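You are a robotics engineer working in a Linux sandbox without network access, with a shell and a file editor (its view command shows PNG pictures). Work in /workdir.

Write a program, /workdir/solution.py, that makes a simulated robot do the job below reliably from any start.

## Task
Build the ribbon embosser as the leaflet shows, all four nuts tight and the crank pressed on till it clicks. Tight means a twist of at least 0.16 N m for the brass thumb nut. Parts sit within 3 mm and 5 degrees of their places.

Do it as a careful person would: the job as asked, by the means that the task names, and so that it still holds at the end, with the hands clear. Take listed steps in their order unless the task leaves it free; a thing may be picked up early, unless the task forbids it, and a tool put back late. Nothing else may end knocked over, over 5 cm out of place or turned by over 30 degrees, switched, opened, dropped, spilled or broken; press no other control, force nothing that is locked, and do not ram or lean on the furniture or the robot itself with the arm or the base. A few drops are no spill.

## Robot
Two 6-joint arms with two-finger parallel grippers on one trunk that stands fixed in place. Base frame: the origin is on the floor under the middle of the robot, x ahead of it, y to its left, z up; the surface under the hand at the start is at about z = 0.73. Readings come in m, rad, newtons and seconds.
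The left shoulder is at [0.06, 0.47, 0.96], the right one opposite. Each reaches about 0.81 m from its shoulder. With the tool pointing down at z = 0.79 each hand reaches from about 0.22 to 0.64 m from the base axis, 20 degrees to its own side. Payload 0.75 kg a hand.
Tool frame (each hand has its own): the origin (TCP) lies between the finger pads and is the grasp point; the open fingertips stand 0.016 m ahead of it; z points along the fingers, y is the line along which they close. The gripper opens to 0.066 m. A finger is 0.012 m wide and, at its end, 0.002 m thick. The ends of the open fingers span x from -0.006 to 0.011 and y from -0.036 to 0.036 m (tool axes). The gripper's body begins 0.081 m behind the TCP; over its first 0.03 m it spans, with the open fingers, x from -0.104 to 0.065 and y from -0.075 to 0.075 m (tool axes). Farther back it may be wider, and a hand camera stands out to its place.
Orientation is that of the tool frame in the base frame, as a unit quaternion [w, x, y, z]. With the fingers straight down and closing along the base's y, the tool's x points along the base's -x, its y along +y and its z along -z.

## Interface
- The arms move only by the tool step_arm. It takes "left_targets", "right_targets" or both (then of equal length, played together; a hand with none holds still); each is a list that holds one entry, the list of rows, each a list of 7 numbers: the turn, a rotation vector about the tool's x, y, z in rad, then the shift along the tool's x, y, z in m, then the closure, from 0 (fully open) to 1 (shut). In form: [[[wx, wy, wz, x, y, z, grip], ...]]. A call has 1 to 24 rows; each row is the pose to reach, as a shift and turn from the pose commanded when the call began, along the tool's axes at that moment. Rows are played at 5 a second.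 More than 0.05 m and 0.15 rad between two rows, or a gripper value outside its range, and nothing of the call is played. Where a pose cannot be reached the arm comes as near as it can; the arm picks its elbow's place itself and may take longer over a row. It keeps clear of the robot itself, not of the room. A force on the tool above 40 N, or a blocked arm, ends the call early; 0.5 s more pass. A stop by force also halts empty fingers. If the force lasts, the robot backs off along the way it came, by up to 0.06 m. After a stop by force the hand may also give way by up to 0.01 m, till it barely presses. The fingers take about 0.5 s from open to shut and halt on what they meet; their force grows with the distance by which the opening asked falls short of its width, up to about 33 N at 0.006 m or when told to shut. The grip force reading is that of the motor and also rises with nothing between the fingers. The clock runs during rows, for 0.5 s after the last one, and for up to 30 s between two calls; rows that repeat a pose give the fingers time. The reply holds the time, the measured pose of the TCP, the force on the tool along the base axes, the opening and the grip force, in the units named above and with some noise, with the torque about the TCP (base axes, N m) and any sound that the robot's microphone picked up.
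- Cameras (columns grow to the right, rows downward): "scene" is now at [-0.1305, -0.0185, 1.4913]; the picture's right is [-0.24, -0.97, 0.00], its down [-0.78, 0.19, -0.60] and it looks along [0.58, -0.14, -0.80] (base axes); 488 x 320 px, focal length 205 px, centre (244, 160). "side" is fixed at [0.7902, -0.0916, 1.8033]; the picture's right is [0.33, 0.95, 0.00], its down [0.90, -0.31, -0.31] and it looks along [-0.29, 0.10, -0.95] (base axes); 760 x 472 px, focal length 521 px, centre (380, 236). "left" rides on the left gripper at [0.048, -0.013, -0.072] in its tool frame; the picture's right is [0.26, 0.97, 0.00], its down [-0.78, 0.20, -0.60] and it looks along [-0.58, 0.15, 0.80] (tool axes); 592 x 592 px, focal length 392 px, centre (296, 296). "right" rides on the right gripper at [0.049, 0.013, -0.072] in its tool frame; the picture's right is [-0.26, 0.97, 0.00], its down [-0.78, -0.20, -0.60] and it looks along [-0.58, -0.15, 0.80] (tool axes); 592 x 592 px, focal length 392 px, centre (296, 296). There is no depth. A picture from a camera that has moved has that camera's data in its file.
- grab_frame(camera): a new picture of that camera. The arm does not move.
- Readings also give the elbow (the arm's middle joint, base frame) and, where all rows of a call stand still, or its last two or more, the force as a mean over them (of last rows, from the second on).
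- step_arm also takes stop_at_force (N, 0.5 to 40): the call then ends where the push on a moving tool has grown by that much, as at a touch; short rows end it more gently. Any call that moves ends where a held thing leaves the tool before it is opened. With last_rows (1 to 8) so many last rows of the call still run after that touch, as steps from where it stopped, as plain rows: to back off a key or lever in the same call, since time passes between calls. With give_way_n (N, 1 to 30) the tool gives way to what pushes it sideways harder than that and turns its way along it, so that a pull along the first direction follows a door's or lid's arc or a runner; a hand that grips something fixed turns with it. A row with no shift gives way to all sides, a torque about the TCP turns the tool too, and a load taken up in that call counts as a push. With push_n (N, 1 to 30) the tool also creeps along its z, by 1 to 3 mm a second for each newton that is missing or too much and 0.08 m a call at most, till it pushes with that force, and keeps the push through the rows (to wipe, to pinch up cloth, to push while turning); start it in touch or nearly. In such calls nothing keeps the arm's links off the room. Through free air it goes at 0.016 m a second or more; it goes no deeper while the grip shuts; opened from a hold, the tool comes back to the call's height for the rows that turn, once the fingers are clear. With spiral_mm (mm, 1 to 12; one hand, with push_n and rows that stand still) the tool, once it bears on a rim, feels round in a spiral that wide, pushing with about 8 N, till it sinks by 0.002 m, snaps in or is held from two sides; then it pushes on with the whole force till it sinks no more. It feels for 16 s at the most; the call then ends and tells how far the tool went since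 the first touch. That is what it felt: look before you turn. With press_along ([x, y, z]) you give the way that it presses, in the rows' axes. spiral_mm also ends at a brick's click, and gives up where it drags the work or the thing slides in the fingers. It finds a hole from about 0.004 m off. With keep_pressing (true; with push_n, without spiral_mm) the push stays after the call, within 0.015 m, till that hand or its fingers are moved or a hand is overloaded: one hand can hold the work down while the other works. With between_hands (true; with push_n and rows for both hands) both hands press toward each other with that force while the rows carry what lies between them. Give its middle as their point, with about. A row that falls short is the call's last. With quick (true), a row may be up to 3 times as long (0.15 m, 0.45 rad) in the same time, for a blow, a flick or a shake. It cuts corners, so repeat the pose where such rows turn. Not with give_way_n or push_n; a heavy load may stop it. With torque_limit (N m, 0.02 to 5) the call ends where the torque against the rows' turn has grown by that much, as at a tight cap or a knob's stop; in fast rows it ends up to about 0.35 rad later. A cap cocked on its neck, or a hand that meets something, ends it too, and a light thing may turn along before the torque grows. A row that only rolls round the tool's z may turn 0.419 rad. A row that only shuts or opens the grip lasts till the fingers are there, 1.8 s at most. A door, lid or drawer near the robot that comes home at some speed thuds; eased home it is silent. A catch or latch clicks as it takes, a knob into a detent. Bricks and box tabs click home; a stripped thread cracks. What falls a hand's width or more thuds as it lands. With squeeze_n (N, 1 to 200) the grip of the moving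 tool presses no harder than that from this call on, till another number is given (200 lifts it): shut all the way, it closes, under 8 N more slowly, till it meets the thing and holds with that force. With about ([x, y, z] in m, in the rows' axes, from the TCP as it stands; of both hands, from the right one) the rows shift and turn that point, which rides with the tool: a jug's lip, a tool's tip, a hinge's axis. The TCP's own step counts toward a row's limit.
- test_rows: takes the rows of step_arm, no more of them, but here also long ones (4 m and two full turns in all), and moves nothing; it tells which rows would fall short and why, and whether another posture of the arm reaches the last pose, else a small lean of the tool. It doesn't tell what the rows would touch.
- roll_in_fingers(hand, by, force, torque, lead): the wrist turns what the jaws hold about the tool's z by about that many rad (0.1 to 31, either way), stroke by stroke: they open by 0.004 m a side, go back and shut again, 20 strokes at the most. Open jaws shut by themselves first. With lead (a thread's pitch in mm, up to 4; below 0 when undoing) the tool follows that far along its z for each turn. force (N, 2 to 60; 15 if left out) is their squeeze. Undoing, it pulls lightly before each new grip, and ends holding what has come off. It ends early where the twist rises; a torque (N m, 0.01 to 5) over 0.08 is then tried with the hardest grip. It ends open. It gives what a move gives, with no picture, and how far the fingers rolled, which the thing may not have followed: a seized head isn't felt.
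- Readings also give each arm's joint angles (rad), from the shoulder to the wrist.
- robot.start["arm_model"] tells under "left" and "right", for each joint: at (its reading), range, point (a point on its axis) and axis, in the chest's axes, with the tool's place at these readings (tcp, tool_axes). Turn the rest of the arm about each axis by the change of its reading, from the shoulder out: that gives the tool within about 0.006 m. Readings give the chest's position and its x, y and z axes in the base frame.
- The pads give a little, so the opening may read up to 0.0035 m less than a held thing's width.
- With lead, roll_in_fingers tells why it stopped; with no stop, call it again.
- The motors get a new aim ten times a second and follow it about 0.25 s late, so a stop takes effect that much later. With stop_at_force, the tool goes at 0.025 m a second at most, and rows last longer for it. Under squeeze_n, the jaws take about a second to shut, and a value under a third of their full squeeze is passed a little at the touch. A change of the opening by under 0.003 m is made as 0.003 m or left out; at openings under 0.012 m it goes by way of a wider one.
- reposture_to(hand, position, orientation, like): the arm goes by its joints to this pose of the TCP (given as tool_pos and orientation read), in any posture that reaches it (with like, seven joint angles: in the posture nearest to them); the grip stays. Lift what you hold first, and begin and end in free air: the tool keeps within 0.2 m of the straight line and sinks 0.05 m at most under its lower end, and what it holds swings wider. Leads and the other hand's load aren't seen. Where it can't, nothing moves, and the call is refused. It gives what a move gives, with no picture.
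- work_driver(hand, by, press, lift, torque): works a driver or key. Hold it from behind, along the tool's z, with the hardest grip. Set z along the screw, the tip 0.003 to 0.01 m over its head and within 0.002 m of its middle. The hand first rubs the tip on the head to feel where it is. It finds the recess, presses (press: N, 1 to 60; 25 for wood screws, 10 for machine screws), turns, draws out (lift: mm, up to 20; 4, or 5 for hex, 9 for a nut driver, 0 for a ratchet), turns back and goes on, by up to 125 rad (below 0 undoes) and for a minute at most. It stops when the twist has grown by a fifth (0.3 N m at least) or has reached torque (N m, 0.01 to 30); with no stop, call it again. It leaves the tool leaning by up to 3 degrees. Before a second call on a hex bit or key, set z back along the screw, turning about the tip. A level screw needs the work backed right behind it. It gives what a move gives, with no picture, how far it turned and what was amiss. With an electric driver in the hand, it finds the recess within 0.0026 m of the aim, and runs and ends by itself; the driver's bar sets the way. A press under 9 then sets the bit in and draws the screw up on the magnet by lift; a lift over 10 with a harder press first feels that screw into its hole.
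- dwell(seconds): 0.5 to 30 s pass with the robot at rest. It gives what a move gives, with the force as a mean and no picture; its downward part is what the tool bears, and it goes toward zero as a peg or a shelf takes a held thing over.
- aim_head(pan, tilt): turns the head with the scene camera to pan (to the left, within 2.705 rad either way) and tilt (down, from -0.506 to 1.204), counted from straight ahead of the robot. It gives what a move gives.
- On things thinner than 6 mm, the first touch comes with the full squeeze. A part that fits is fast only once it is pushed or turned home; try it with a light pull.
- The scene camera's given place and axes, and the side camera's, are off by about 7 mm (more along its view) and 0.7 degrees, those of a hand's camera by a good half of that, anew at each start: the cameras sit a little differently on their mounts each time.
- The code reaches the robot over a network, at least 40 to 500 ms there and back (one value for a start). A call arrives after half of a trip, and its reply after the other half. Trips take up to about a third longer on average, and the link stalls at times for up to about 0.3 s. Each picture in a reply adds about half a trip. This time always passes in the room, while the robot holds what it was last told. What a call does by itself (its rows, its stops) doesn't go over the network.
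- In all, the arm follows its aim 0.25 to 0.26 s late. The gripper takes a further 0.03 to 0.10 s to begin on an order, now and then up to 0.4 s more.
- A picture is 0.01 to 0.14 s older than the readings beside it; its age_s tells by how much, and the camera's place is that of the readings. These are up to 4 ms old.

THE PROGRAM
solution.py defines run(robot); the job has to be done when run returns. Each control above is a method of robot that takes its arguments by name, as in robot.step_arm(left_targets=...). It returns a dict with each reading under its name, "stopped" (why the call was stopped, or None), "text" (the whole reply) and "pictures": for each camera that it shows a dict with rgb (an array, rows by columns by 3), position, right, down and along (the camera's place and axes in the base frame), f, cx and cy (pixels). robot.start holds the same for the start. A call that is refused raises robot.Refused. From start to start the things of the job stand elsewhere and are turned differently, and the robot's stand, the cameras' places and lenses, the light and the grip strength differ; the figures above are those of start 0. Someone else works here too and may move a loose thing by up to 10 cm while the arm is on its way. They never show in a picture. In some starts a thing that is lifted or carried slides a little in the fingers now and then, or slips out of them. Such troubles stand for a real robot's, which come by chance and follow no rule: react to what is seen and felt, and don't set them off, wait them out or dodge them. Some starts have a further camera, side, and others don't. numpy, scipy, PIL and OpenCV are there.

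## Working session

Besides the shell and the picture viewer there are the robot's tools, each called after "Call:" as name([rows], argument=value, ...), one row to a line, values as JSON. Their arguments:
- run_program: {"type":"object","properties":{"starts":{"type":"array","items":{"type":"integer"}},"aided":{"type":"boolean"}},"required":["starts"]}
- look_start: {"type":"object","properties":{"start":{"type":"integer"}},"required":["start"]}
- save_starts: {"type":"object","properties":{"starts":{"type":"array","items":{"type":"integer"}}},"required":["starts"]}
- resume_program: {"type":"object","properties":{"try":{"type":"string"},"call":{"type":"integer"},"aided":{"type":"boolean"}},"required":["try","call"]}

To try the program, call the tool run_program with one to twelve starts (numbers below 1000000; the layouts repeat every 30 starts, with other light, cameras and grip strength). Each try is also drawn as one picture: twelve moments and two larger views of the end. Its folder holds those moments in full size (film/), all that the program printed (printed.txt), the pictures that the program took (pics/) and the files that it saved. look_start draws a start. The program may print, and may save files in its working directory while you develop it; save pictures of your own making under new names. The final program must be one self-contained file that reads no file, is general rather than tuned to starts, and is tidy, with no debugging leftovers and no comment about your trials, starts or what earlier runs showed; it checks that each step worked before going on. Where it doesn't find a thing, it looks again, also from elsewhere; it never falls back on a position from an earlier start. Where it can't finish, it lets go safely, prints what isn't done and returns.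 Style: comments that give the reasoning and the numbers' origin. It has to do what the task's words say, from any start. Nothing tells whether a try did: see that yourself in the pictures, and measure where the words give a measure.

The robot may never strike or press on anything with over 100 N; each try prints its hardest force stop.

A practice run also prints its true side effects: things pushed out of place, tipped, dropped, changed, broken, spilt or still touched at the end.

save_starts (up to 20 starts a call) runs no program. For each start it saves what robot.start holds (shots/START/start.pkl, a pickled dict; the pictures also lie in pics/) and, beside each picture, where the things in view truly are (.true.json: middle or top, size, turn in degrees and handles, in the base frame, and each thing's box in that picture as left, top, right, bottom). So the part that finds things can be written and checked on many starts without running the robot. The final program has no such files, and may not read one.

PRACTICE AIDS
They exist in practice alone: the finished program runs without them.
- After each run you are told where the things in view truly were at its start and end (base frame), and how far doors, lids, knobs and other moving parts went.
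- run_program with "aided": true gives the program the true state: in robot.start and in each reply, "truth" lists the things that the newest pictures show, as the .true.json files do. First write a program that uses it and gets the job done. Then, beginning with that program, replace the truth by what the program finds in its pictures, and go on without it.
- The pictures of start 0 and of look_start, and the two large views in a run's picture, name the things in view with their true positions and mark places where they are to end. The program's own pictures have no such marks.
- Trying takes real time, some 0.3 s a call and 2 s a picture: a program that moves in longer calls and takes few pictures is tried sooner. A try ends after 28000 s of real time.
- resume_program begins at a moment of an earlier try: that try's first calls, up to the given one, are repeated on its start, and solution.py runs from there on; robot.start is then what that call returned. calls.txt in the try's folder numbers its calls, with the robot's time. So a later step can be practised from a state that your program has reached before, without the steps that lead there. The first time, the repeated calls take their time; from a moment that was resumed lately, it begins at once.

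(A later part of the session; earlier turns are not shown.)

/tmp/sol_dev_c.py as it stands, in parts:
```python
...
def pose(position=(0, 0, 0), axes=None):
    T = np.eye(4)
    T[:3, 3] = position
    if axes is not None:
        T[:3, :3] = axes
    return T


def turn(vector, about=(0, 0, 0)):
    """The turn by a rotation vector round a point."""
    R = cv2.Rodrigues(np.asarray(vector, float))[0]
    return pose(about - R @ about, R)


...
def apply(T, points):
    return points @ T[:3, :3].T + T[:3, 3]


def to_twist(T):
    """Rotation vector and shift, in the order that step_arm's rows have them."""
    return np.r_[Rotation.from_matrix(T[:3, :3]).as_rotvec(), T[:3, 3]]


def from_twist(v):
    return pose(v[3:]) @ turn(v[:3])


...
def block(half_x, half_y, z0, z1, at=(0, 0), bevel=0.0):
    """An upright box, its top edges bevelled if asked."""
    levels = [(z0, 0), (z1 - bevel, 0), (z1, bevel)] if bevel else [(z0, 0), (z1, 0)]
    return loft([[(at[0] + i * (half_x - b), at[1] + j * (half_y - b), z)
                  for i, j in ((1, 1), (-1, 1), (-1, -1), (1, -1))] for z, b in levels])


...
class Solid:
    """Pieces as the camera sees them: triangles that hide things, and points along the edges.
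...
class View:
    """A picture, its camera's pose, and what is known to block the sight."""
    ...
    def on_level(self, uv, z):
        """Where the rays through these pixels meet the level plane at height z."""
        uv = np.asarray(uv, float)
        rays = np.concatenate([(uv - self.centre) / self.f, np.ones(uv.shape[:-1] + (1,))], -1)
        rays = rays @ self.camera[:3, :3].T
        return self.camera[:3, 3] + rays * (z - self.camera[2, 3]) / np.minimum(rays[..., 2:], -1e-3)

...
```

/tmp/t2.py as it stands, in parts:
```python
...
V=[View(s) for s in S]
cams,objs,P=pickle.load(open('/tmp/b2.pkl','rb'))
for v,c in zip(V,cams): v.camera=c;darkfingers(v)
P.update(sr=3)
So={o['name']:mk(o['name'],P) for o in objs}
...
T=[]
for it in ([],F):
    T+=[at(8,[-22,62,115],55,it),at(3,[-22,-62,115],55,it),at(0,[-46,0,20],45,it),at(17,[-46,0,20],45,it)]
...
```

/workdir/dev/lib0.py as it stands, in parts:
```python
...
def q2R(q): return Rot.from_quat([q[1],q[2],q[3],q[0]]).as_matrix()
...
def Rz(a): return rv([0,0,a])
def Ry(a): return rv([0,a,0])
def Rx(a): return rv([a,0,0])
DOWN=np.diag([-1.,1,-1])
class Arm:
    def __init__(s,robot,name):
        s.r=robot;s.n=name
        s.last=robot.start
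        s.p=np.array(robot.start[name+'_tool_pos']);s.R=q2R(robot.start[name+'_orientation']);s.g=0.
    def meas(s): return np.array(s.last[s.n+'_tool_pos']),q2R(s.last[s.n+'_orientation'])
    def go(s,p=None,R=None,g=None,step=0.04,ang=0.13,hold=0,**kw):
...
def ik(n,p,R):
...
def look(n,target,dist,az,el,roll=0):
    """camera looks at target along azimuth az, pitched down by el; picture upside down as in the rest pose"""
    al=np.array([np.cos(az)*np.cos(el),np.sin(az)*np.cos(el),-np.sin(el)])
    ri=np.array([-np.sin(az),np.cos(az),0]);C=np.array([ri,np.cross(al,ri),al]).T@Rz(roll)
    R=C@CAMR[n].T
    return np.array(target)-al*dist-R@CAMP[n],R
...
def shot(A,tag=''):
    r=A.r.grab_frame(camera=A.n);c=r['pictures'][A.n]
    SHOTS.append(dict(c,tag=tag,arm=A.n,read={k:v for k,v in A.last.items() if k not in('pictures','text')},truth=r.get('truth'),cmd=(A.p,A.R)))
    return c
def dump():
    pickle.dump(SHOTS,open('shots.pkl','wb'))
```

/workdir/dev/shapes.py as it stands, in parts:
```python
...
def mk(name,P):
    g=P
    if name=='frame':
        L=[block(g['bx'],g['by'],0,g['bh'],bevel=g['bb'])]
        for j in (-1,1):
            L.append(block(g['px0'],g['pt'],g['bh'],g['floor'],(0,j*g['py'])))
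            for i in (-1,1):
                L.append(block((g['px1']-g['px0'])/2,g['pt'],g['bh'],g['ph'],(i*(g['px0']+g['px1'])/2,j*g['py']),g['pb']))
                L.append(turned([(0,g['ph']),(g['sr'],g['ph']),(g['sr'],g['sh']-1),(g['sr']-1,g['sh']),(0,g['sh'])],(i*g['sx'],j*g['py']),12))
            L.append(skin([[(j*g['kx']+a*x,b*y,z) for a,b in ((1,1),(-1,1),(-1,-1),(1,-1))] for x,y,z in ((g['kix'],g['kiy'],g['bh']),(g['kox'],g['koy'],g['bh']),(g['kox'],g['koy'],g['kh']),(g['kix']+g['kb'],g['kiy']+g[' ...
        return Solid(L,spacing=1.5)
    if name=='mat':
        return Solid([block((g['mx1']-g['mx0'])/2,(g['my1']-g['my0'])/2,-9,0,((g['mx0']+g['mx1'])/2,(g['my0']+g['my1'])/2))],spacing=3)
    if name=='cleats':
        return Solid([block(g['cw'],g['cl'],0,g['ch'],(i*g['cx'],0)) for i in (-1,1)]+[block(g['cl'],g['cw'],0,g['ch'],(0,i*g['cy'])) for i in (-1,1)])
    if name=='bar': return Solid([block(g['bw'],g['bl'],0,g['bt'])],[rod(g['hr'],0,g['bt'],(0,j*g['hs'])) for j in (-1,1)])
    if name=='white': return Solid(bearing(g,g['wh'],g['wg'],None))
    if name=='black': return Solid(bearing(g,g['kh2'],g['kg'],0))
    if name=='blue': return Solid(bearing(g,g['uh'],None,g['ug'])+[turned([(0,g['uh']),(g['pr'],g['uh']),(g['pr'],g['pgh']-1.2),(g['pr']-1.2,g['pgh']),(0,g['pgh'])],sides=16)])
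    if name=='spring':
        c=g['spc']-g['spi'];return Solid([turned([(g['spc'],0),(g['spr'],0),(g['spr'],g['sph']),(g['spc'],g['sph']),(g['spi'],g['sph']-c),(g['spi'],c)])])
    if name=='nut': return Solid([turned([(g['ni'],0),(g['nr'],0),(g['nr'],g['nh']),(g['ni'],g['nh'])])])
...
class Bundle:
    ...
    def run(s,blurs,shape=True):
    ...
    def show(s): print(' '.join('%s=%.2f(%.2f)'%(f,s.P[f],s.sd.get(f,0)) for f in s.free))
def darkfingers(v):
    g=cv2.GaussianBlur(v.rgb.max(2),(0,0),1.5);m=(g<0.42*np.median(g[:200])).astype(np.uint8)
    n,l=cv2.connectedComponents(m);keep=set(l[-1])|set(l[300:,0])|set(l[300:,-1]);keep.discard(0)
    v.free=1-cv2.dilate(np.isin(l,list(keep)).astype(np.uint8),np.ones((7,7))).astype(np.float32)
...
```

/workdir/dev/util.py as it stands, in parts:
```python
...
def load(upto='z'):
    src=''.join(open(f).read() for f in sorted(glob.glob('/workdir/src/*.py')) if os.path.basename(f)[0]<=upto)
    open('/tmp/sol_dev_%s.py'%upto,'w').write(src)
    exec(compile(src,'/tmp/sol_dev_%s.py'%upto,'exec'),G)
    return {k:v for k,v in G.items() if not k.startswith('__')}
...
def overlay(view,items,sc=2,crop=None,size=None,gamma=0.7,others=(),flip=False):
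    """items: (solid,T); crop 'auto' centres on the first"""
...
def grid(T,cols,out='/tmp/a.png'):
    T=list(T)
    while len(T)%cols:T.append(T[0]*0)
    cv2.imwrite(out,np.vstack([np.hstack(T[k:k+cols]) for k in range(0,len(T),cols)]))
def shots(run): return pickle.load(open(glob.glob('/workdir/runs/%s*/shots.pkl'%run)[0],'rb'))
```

View /tmp/a.png

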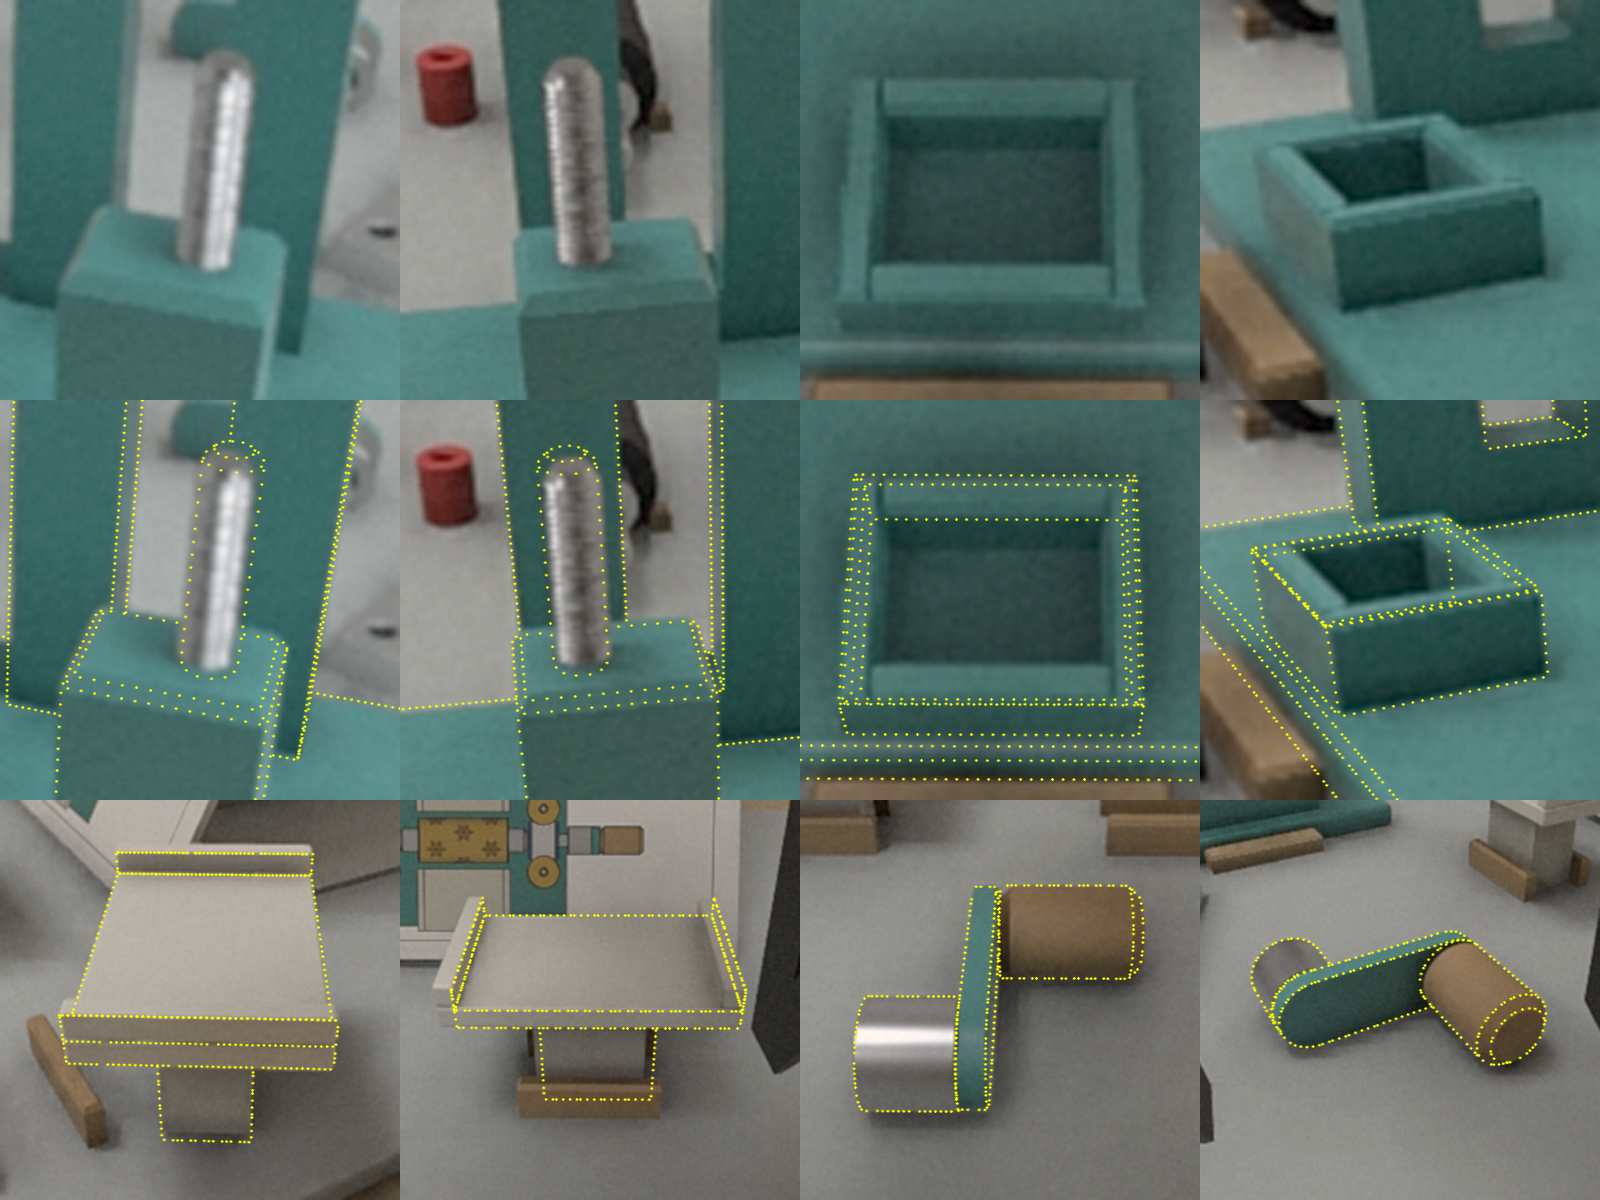

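```bash
cd /workdir; export OMP_NUM_THREADS=1 OPENBLAS_NUM_THREADS=1; python3 - <<'E'
import re
s=open('dev/shapes.py').read()
s=s.replace("""    if name=='cleats':""","""    if name=='leaflet':
        a=g['la']*DEG;return Solid([apply(pose([g['lx'],g['ly'],g['lz']])@turn(a*Y),block(1,g['lw'],0,g['lh'],(1,0)))],spacing=3)
    if name=='cleats':""")
s=s.replace("(g['sr']-1,g['sh'])","(g['sr']-1.2,g['sh'])").replace("(g['sr'],g['sh']-1)","(g['sr'],g['sh']-1.5)")
s=s.replace("(g['kox'],g['koy'],g['kh']),(g['kix']+g['kb'],g['kiy']+g['kb'],g['kh']),(g['kix'],g['kiy'],g['kh']-g['kb'])","(g['kox'],g['koy'],g['kh']),(g['kix'],g['kiy'],g['kh'])")
open('dev/shapes.py','w').write(s)
E
cat > /tmp/t.py <<'E'
import sys; sys.path.insert(0,'/workdir/dev')
from shapes import *
S=shots('006')+shots('007')[29:]+shots('007')[:29]
V=[View(s) for s in S]
cams,objs,P=pickle.load(open('/tmp/b2.pkl','rb'))
for v,c in zip(V,cams): v.camera=c;darkfingers(v)
for i,k in {15:18,26:29,32:35,37:34}.items(): V[i].camera=V[i].given@inv(V[k].given)@V[k].camera
fr=[o for o in objs if o['name']=='frame'][0]['T']
np.set_printoptions(precision=1)
loc=lambda p:apply(inv(fr),p)*1e3
print('mat corners',loc(V[20].on_level([[88,56]],0.739)),loc(V[29].on_level([[485,34]],0.739)),loc(V[9].on_level([[247,394]],0.739)),loc(V[33].on_level([[440,475]],0.739)))
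print('leaflet',loc(V[0].on_level([[512,392],[300,390]],0.74)),loc(V[9].on_level([[429,277]],0.74)))
P.update(sr=2.85,pb=2,sh=131,kix=12,kiy=16,kh=23,ty=36,ri=32,t0=39,t1=44,t2=50,cw=4,cx=70,cy=86,cl=23,ch=7,spc=4.4,spi=3.4,sph=19.8,arr=10.6)
for o in objs:
    if o['name'] in('table','cleats'): o['T']=o['guess'] if o['name']=='table' else fr.copy()
    if o['name']=='cleats': o['guess']=fr.copy()
B=Bundle(V,objs,P,[])
B.run([4,3,3,2],False)
B.free=[k for k in P if k[0]!='m' and k not in('bb','pb','kb','sr')]
B.run([2,2,1.5,1.5,1.2,1.2,1,1,1]);B.show()
pickle.dump(([v.camera for v in V],objs,P),open('/workdir/dev/b3.pkl','wb'))
print([round(sum(a*b for k,(a,b) in B.stat.items() if k[0]==i)/sum(b for k,(a,b) in B.stat.items() if k[0]==i),2) for i in range(len(V))])
np.set_printoptions(precision=4)
for o in objs[-5:]: print(o['name'],to_twist(o['T']))
E
time python3 /tmp/t.py | sed 's/np.float64//g'; sed -i 's#/tmp/b2.pkl#/workdir/dev/b3.pkl#; s/P.update(sr=3)//; s/for it in (\[\],F)/for it in (F,)/' /tmp/t2.py; python3 /tmp/t2.py
```

```text
mat corners [[-209.7 -319.1   -0.6]] [[-209.6  319.    -0.7]] [[ 321.5 -316.5   -0.3]] [[280.5 397.1  -0.4]]
leaflet [[156.4 201.6   0.5]
 [154.6  -0.9   0.5]] [[ 152.9 -207.     0.6]]
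bx=65.33(0.03) by=81.63(0.04) bh=10.73(0.04) px0=9.99(0.02) px1=31.90(0.02) py=61.98(0.03) pt=8.03(0.01) ph=107.79(0.06) floor=24.86(0.06) sx=23.93(0.02) sh=131.10(0.08) kx=46.17(0.03) kox=16.04(0.03) koy=20.08(0.03) kix=10.72(0.03) kiy=16.19(0.04) kh=24.07(0.05) cx=71.42(0.05) cw=4.70(0.03) cl=24.95(0.04) cy=85.83(0.06) ch=6.47(0.05) bw=8.79(0.01) bl=32.81(0.03) bt=10.36(0.04) hs=24.01(0.04) hr=3.78(0.02) fy=11.73(0.01) fx=13.96(0.01) fi=8.66(0.01) ix=9.48(0.01) gr=5.41(0.01) wh=13.87(0.05) wg=13.64(3.00) kh2=34.07(0.05) kg=34.00(3.00) uh=13.66(0.05) ug=0.00(3.00) pr=2.89(0.02) pgh=25.79(0.07) spr=8.36(0.02) sph=19.05(0.07) spi=3.40(0.03) spc=3.54(0.03) nr=12.25(0.03) nh=12.55(0.08) ni=3.20(0.05) dr=16.81(0.02) dl=34.81(0.03) cr=8.98(0.02) cl2=47.05(0.04) ar=4.95(0.01) al=76.47(0.06) al2=98.42(0.14) tx=23.83(0.03) ty=35.95(0.03) t0=37.37(0.07) t1=42.38(0.07) t2=48.35(0.07) ri=31.37(0.03) ox=10.08(0.05) oy=15.04(0.05) ur=10.98(0.03) ul=18.30(0.06) at=5.44(0.03) arr=10.66(0.03) arm=42.07(0.06) wr=10.99(0.02) wl=39.03(0.07) br=5.03(0.16)
[(0.61), (0.63), (0.65), (0.61), (0.58), (0.6), (0.59), (0.59), (0.56), (0.69), (0.62), (0.59), (0.61), (0.61), (0.63), (0.6), (0.59), (0.59), (0.56), (0.57), (0.66), (0.62), (0.64), (0.68), (0.7), (0.66), (0.79), (0.65), (0.63), (0.71), (0.69), (0.59), (0.67), (0.78), (0.6), (0.69), (0.72), (0.54)]
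frame [ 0.0009  0.0014 -0.0001  0.4571 -0.05    0.7396]
cleats [ 0.0006  0.0002 -0.0001  0.4569 -0.0498  0.7389]
nut [ 0.0001 -0.      0.0132  0.2692 -0.0332  0.739 ]
nut [-0.      0.0001 -0.0105  0.3874 -0.2594  0.739 ]
crank [ 0.0012  0.006  -0.0006  0.4319 -0.2586  0.7494]
real	0m52.835s
user	0m52.371s
sys	0m0.492s
```

View /tmp/a.png

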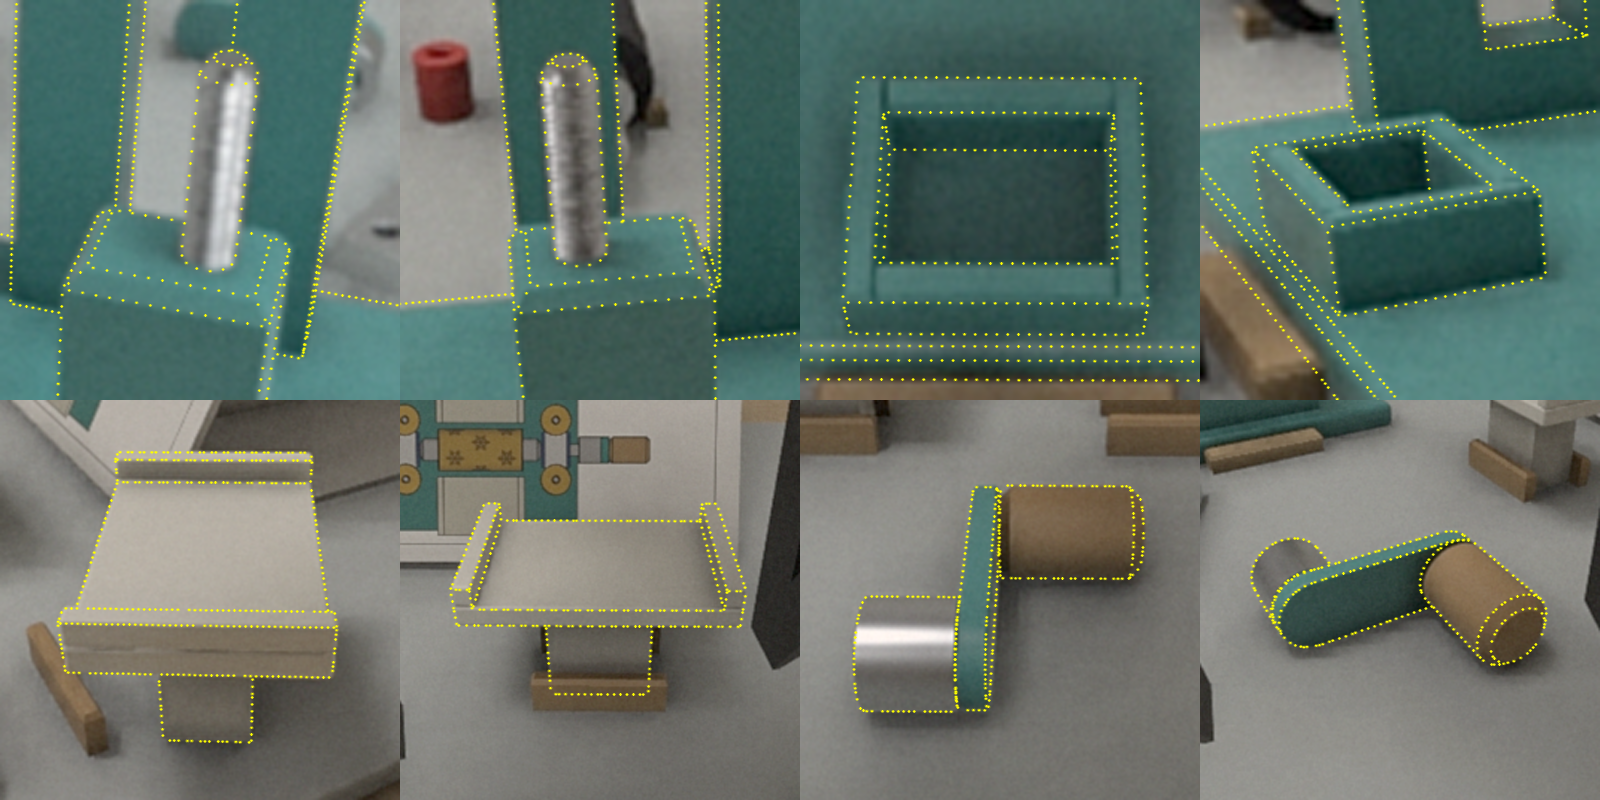

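```bash
cd /workdir
cat dev/lib0.py > solution.py; cat >> solution.py <<'E'
def run(robot):
    L=Arm(robot,'left');R=Arm(robot,'right')
    L.go([0.25,0.25,1.05],DOWN)
    R.go([0.30,-0.3,1.0],DOWN)
    for A,y in((R,-0.45),(L,0.45)):
        A.go([0.33,y,0.92],DOWN@Ry(-0.3))
        for g in (0,0.25,0.5,0.75,0.9,1):
            A.go(g=g,hold=6);shot(A,'own')
        A.go([0.3,y*0.7,1.05],DOWN,g=0)
    H=np.array([[0,0,1],[1,0,0],[0,1,0.]]).T   # x up, z along +y
    R.go([0.33,-0.05,0.93],Rx(np.pi/2)@DOWN)
    p,Rr=look('left',[0.42,0.10,0.93],0.30,0,np.radians(45))
    print(p,ik('left',p,Rr))
    L.go(p,Rr)
    R.go([0.33,0.16,0.91])
    B=R.R
    for a in (0,30,60,90,120,150,180):
        R.go(R=B@Rz(np.radians(a)),hold=2);L.last=R.last;shot(L,'turn%d'%a);shot(R,'turnown')
        if R.last['stopped']: break
        print(a,R.last['right_joint angles'])
    R.go(R=B@Rz(np.radians(90)));R.go(R=B)
    for a in (0,-45,-90):
        R.go(R=B@Rz(np.radians(a)),g=0.6,hold=3);L.last=R.last;shot(L,'turn%d'%a);shot(R,'turnown')
        print(a,R.last['right_joint angles'])
    dump()
E
```

```text
(no output)
```

Call:
run_program(starts=[24])

```text
start 24: the program ran to its end; ended at 100 s after 65 calls; force stops 0; side effects: none; picture: runs/008_start24/film.png
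truly, at the start (base frame, m): white lower bearing middle [0.294, 0.126, 0.746], turned -74.0 degrees; black middle bearing middle [0.361, -0.049, 0.756], turned 104.0 degrees; blue upper bearing middle [0.346, 0.025, 0.752], turned -138.0 degrees; red buffer spring middle [0.407, 0.151, 0.749], turned 23.0 degrees; bridge bar middle [0.312, -0.095, 0.744], turned -90.0 degrees; feed table middle [0.547, -0.205, 0.764], turned -90.0 degrees; white lower bearing middle [0.395, 0.269, 0.746], turned -162.0 degrees; black middle bearing middle [0.367, 0.19, 0.756], turned -18.0 degrees; blue upper bearing middle [0.303, 0.17, 0.752], turned -4.0 degrees; red buffer spring middle [0.274, -0.263, 0.749], turned -119.0 degrees; bridge bar middle [0.403, -0.184, 0.744], turned 157.0 degrees; feed table middle [0.591, -0.332, 0.764], turned -122.0 degrees; black plain roller middle [0.451, 0.162, 0.756], turned 0.0 degrees; brass pattern roller middle [0.536, 0.151, 0.756], turned 0.0 degrees; brass thumb nut middle [0.273, -0.189, 0.745], turned -67.0 degrees; brass thumb nut middle [0.361, -0.357, 0.745], turned 115.0 degrees
truly, at the end (base frame, m): white lower bearing middle [0.294, 0.126, 0.746], turned -74.0 degrees; black middle bearing middle [0.361, -0.049, 0.756], turned 104.0 degrees; blue upper bearing middle [0.346, 0.025, 0.752], turned -138.0 degrees; red buffer spring middle [0.407, 0.151, 0.749], turned 23.0 degrees; bridge bar middle [0.312, -0.095, 0.744], turned -90.0 degrees; feed table middle [0.547, -0.205, 0.764], turned -90.0 degrees; white lower bearing middle [0.395, 0.269, 0.746], turned -162.0 degrees; black middle bearing middle [0.367, 0.19, 0.756], turned -18.0 degrees; blue upper bearing middle [0.303, 0.17, 0.752], turned -4.0 degrees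; red buffer spring middle [0.274, -0.263, 0.749], turned -119.0 degrees; bridge bar middle [0.403, -0.184, 0.744], turned 157.0 degrees; feed table middle [0.591, -0.332, 0.764], turned -122.0 degrees; black plain roller middle [0.451, 0.162, 0.756], turned 0.0 degrees; brass pattern roller middle [0.536, 0.151, 0.756], turned 0.0 degrees; brass thumb nut middle [0.273, -0.189, 0.745], turned -67.0 degrees; brass thumb nut middle [0.361, -0.357, 0.745], turned 115.0 degrees
[0.2674022  0.10034538 1.07800282] [-1.12021765  0.17949942  1.28728416  0.1292716   1.61102945 -0.85403221]
0 [1.009, 0.902, 0.0, 1.34, 2.346, 0.841, -0.983]
30 [1.009, 0.906, 0.0, 1.333, 2.346, 0.841, -0.463]
60 [1.009, 0.906, 0.0, 1.333, 2.344, 0.841, 0.07]
90 [1.009, 0.908, 0.0, 1.332, 2.342, 0.841, 0.583]
120 [1.009, 0.908, 0.0, 1.33, 2.347, 0.838, 1.108]
150 [1.009, 0.909, 0.0, 1.33, 2.349, 0.838, 1.63]
180 [1.011, 0.909, 0.0, 1.33, 2.351, 0.838, 2.149]
0 [1.011, 0.911, 0.0, 1.33, 2.34, 0.838, -0.974]
-45 [1.011, 0.911, 0.0, 1.33, 2.347, 0.838, -1.765]
-90 [1.011, 0.911, 0.0, 1.328, 2.347, 0.838, -2.552]
```

```bash
cd /workdir; export OMP_NUM_THREADS=1 OPENBLAS_NUM_THREADS=1; cat > /tmp/t.py <<'E'
import sys; sys.path.insert(0,'/workdir/dev')
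from shapes import *
S=shots('008')
print([(i,s['tag'],s['read'][s['arm']+'_gripper_width']) for i,s in enumerate(S) if s['tag']=='own'])
T=[overlay(View(s),[],0.75,gamma=0.5) for s in S if s['tag'].startswith('turn') and s['arm']=='left']
grid(T[:4]+T[6:],4)
grid([overlay(View(S[i]),[],0.9,gamma=0.45) for i in (0,2,5,6,8,11)],3,'/tmp/b.png')
E
python3 /tmp/t.py
```

```text
[(0, 'own', 0.0659), (1, 'own', 0.05), (2, 'own', 0.0329), (3, 'own', 0.017), (4, 'own', 0.0059), (5, 'own', 0.0), (6, 'own', 0.0659), (7, 'own', 0.05), (8, 'own', 0.0329), (9, 'own', 0.017), (10, 'own', 0.0059), (11, 'own', 0.0)]
```

View /tmp/a.png

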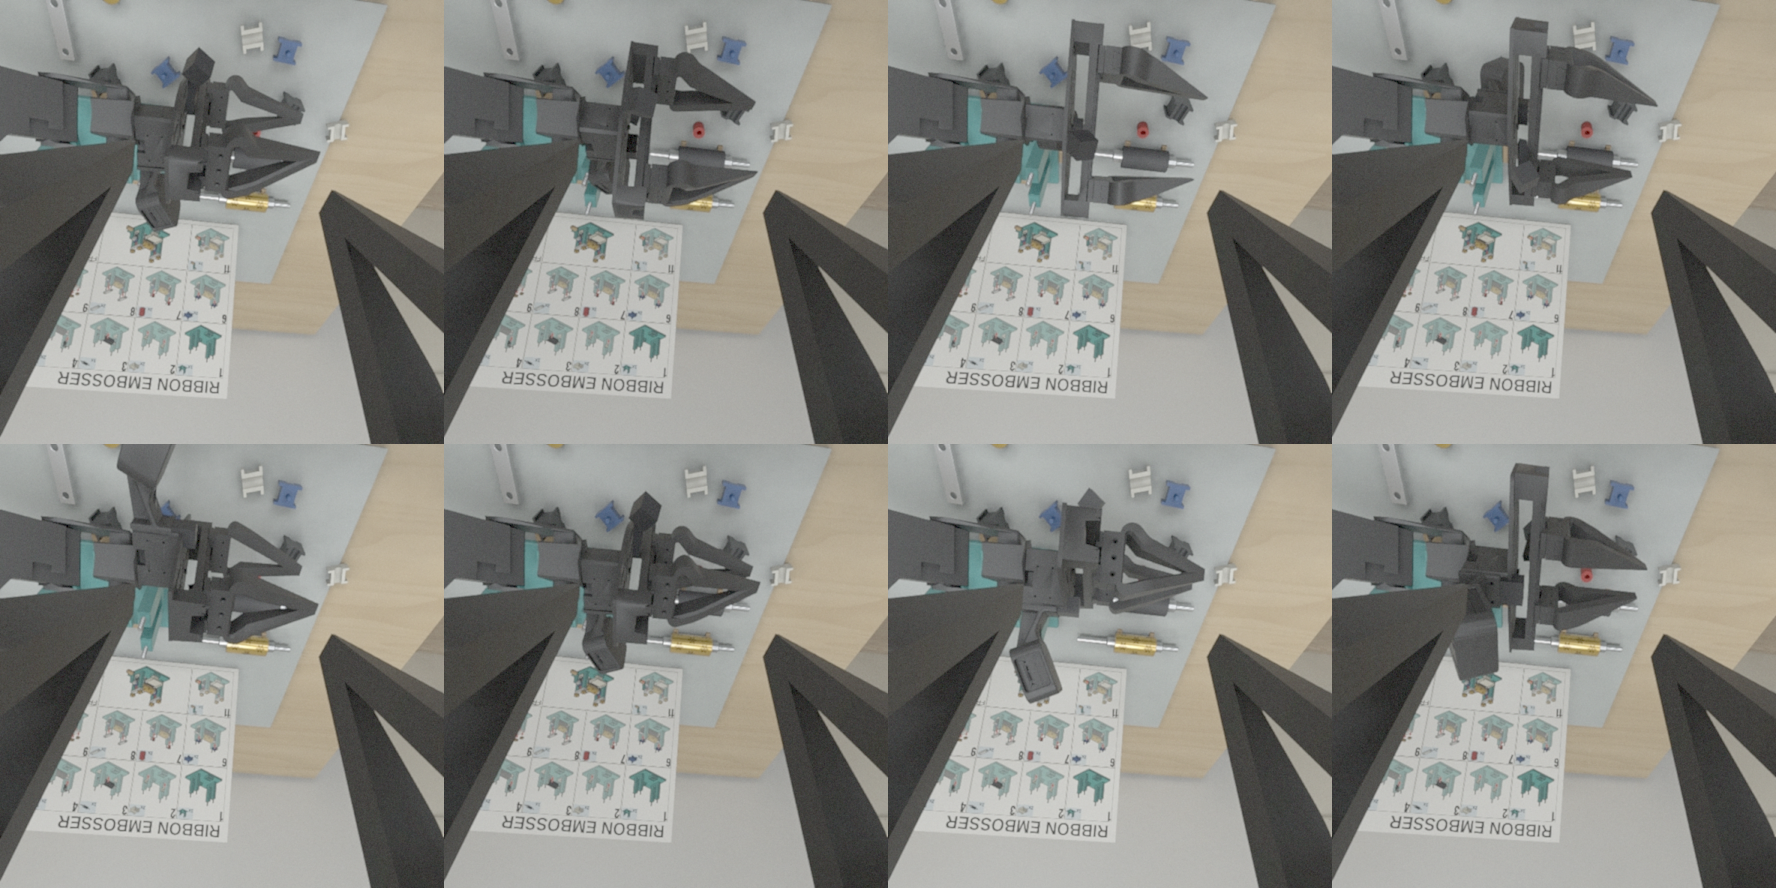

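View /tmp/b.png

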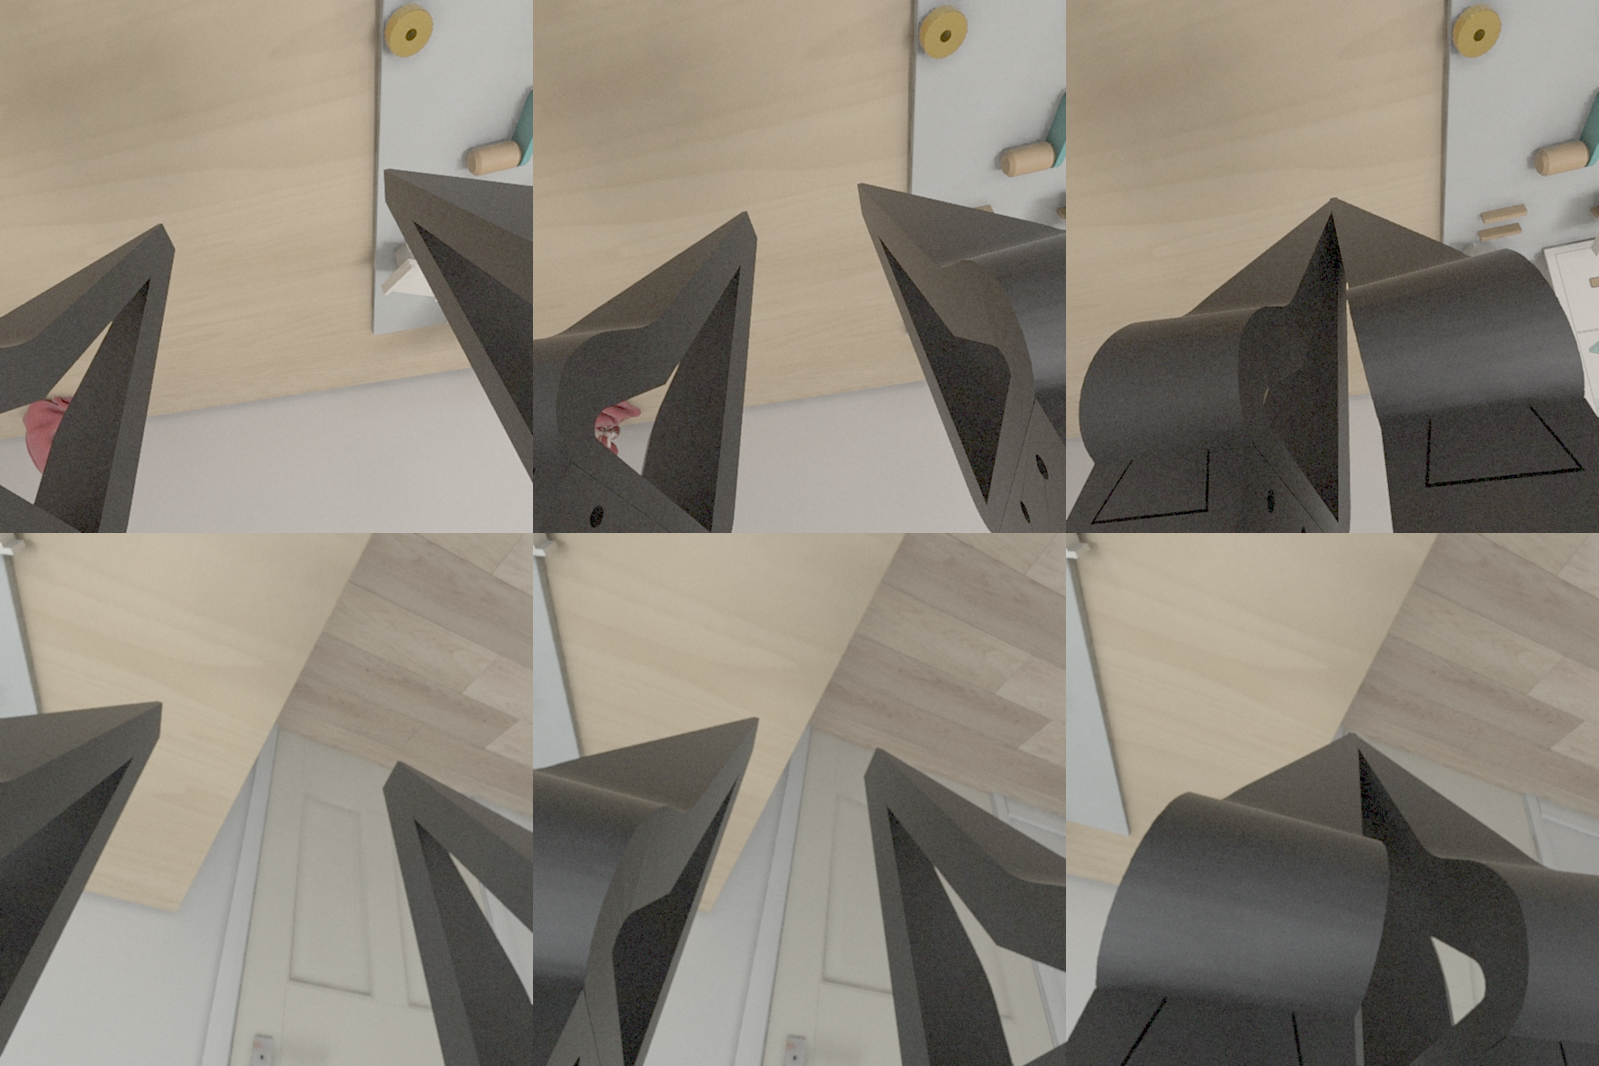

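```bash
cd /workdir; export OMP_NUM_THREADS=1 OPENBLAS_NUM_THREADS=1; cat > /tmp/t.py <<'E'
import sys; sys.path.insert(0,'/workdir/dev')
from shapes import *
from scipy.optimize import least_squares
import lib0
S=shots('008')
# nominal mounts: mean over the saved starts
M={}
for n in('left','right'):
    L=[]
    for k in range(30):
        d=pickle.load(open(f'/workdir/shots/{k}/start.pkl','rb'))
        L.append(to_twist(inv(pose(d[n+'_tool_pos'],lib0.q2R(d[n+'_orientation'])))@View(d['pictures'][n]).given))
    M[n]=from_twist(np.mean(L,0));print(n,np.mean(L,0).round(5).tolist(),np.std(L,0).round(4).tolist())
obs=[('A',-1,65.9,162,224),('B',-1,65.9,174,249),('C',-1,65.9,149,279),('A',1,65.9,385,170),('B',1,65.9,386,203),('C',1,65.9,413,221),
('A',-1,32.9,214,211),('B',-1,32.9,224,237),('C',-1,32.9,207,266),('K',-1,32.9,117,326),('D',-1,32.9,180,531),('A',1,32.9,326,183),('B',1,32.9,329,212),('C',1,32.9,345,233),('K',1,32.9,411,266),('D',1,32.9,455,505),
('A',1,0,267,198),('C',-1,0,267,213),('K',-1,0,222,306),('D',-1,0,274,522),('K',-1,65.9,15,346)]
names='ABCKD'
def res(x):
    C=inv(M['right']@from_twist(x[:6]));r=[]
    for n,s,w,u,v in obs:
        p=x[6+3*names.index(n):9+3*names.index(n)];q=apply(C,np.array([p[0],s*(p[1]+w/2),p[2]])*MM)
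        r+=list(q[:2]/q[2]*392.2+295.5-np.array([u,v])/0.9)
    return np.r_[r,x[:3]/0.007,x[3:6]/0.004]
x=least_squares(res,np.r_[np.zeros(6),5,0,16,-3,0,16,0,0,0,15,0,-30,-15,0,-50]);print(x.x[:6]*1e3,x.x[6:].reshape(-1,3),np.abs(x.fun).max())
E
python3 /tmp/t.py
```

```text
left [-0.54339, -0.41818, 1.264, 0.04828, -0.01286, -0.07364] [0.0012, 0.0012, 0.0009, 0.0005, 0.0006, 0.0002]
right [-0.44767, -0.58243, 1.75926, 0.04822, 0.01273, -0.07284] [0.0012, 0.0013, 0.001, 0.0005, 0.0003, 0.0006]
[ 2.61 13.98 -2.29 -3.34  0.71  0.53] [[  5.22  -0.26  19.18]
 [ -3.8   -0.57  18.48]
 [  2.19   0.44  -0.03]
 [ 17.09   4.58 -36.46]
 [-17.9    5.89 -51.43]] 33.93125388035506
```

```bash
cd /workdir; export OMP_NUM_THREADS=1 OPENBLAS_NUM_THREADS=1; cat >> /tmp/t.py <<'E'
x=least_squares(res,x.x,loss='cauchy');print(x.x[:6]*1e3,x.x[6:].reshape(-1,3),x.fun.round(0))
v=View(S[2]);v2=View(S[5])
def gridim(v,crop,sc):
    im=overlay(v,[],sc,crop,gamma=0.4)
    for x in range(-(-crop[0]//40)*40,crop[2],40):
        X_=int((x-crop[0]+.5)*sc);cv2.line(im,(X_,0),(X_,8),(0,255,255),1);cv2.putText(im,str(x),(X_-12,20),0,0.4,(0,0,255),1)
    for y in range(-(-crop[1]//40)*40,crop[3],40):
        Y_=int((y-crop[1]+.5)*sc);cv2.line(im,(0,Y_),(8,Y_),(0,255,255),1);cv2.putText(im,str(y),(10,Y_+4),0,0.4,(0,0,255),1)
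    return im
L=[s for s in S if s['tag'].startswith('turn') and s['arm']=='left']
grid([gridim(View(L[i]),(150,10,450,310),2.6) for i in (2,8)],2)
E
python3 /tmp/t.py
```

```text
left [-0.54339, -0.41818, 1.264, 0.04828, -0.01286, -0.07364] [0.0012, 0.0012, 0.0009, 0.0005, 0.0006, 0.0002]
right [-0.44767, -0.58243, 1.75926, 0.04822, 0.01273, -0.07284] [0.0012, 0.0013, 0.001, 0.0005, 0.0003, 0.0006]
[ 2.61 13.98 -2.29 -3.34  0.71  0.53] [[  5.22  -0.26  19.18]
 [ -3.8   -0.57  18.48]
 [  2.19   0.44  -0.03]
 [ 17.09   4.58 -36.46]
 [-17.9    5.89 -51.43]] 33.93125388035506
[ 0.59 16.87  0.39 -3.51  0.43  0.32] [[  4.84  -0.02  20.02]
 [ -4.21  -0.24  19.53]
 [ -0.5    1.25   0.44]
 [ 17.42   4.64 -36.49]
 [-17.59   5.95 -51.47]] [-1. -1. -0. -0. -0. -0. -0.  0.  0. -3.  2. -0. -0.  0.  0.  0.  1. -0. -3.  0.  0.  1. -1.  2.  0.  1.  0.  3. -0.  1.  0. -4.  1.  0.  3. 44. -1. -2.  0. -0.  0. -0.
  0.  2.  0. -1.  0.  0.]
```

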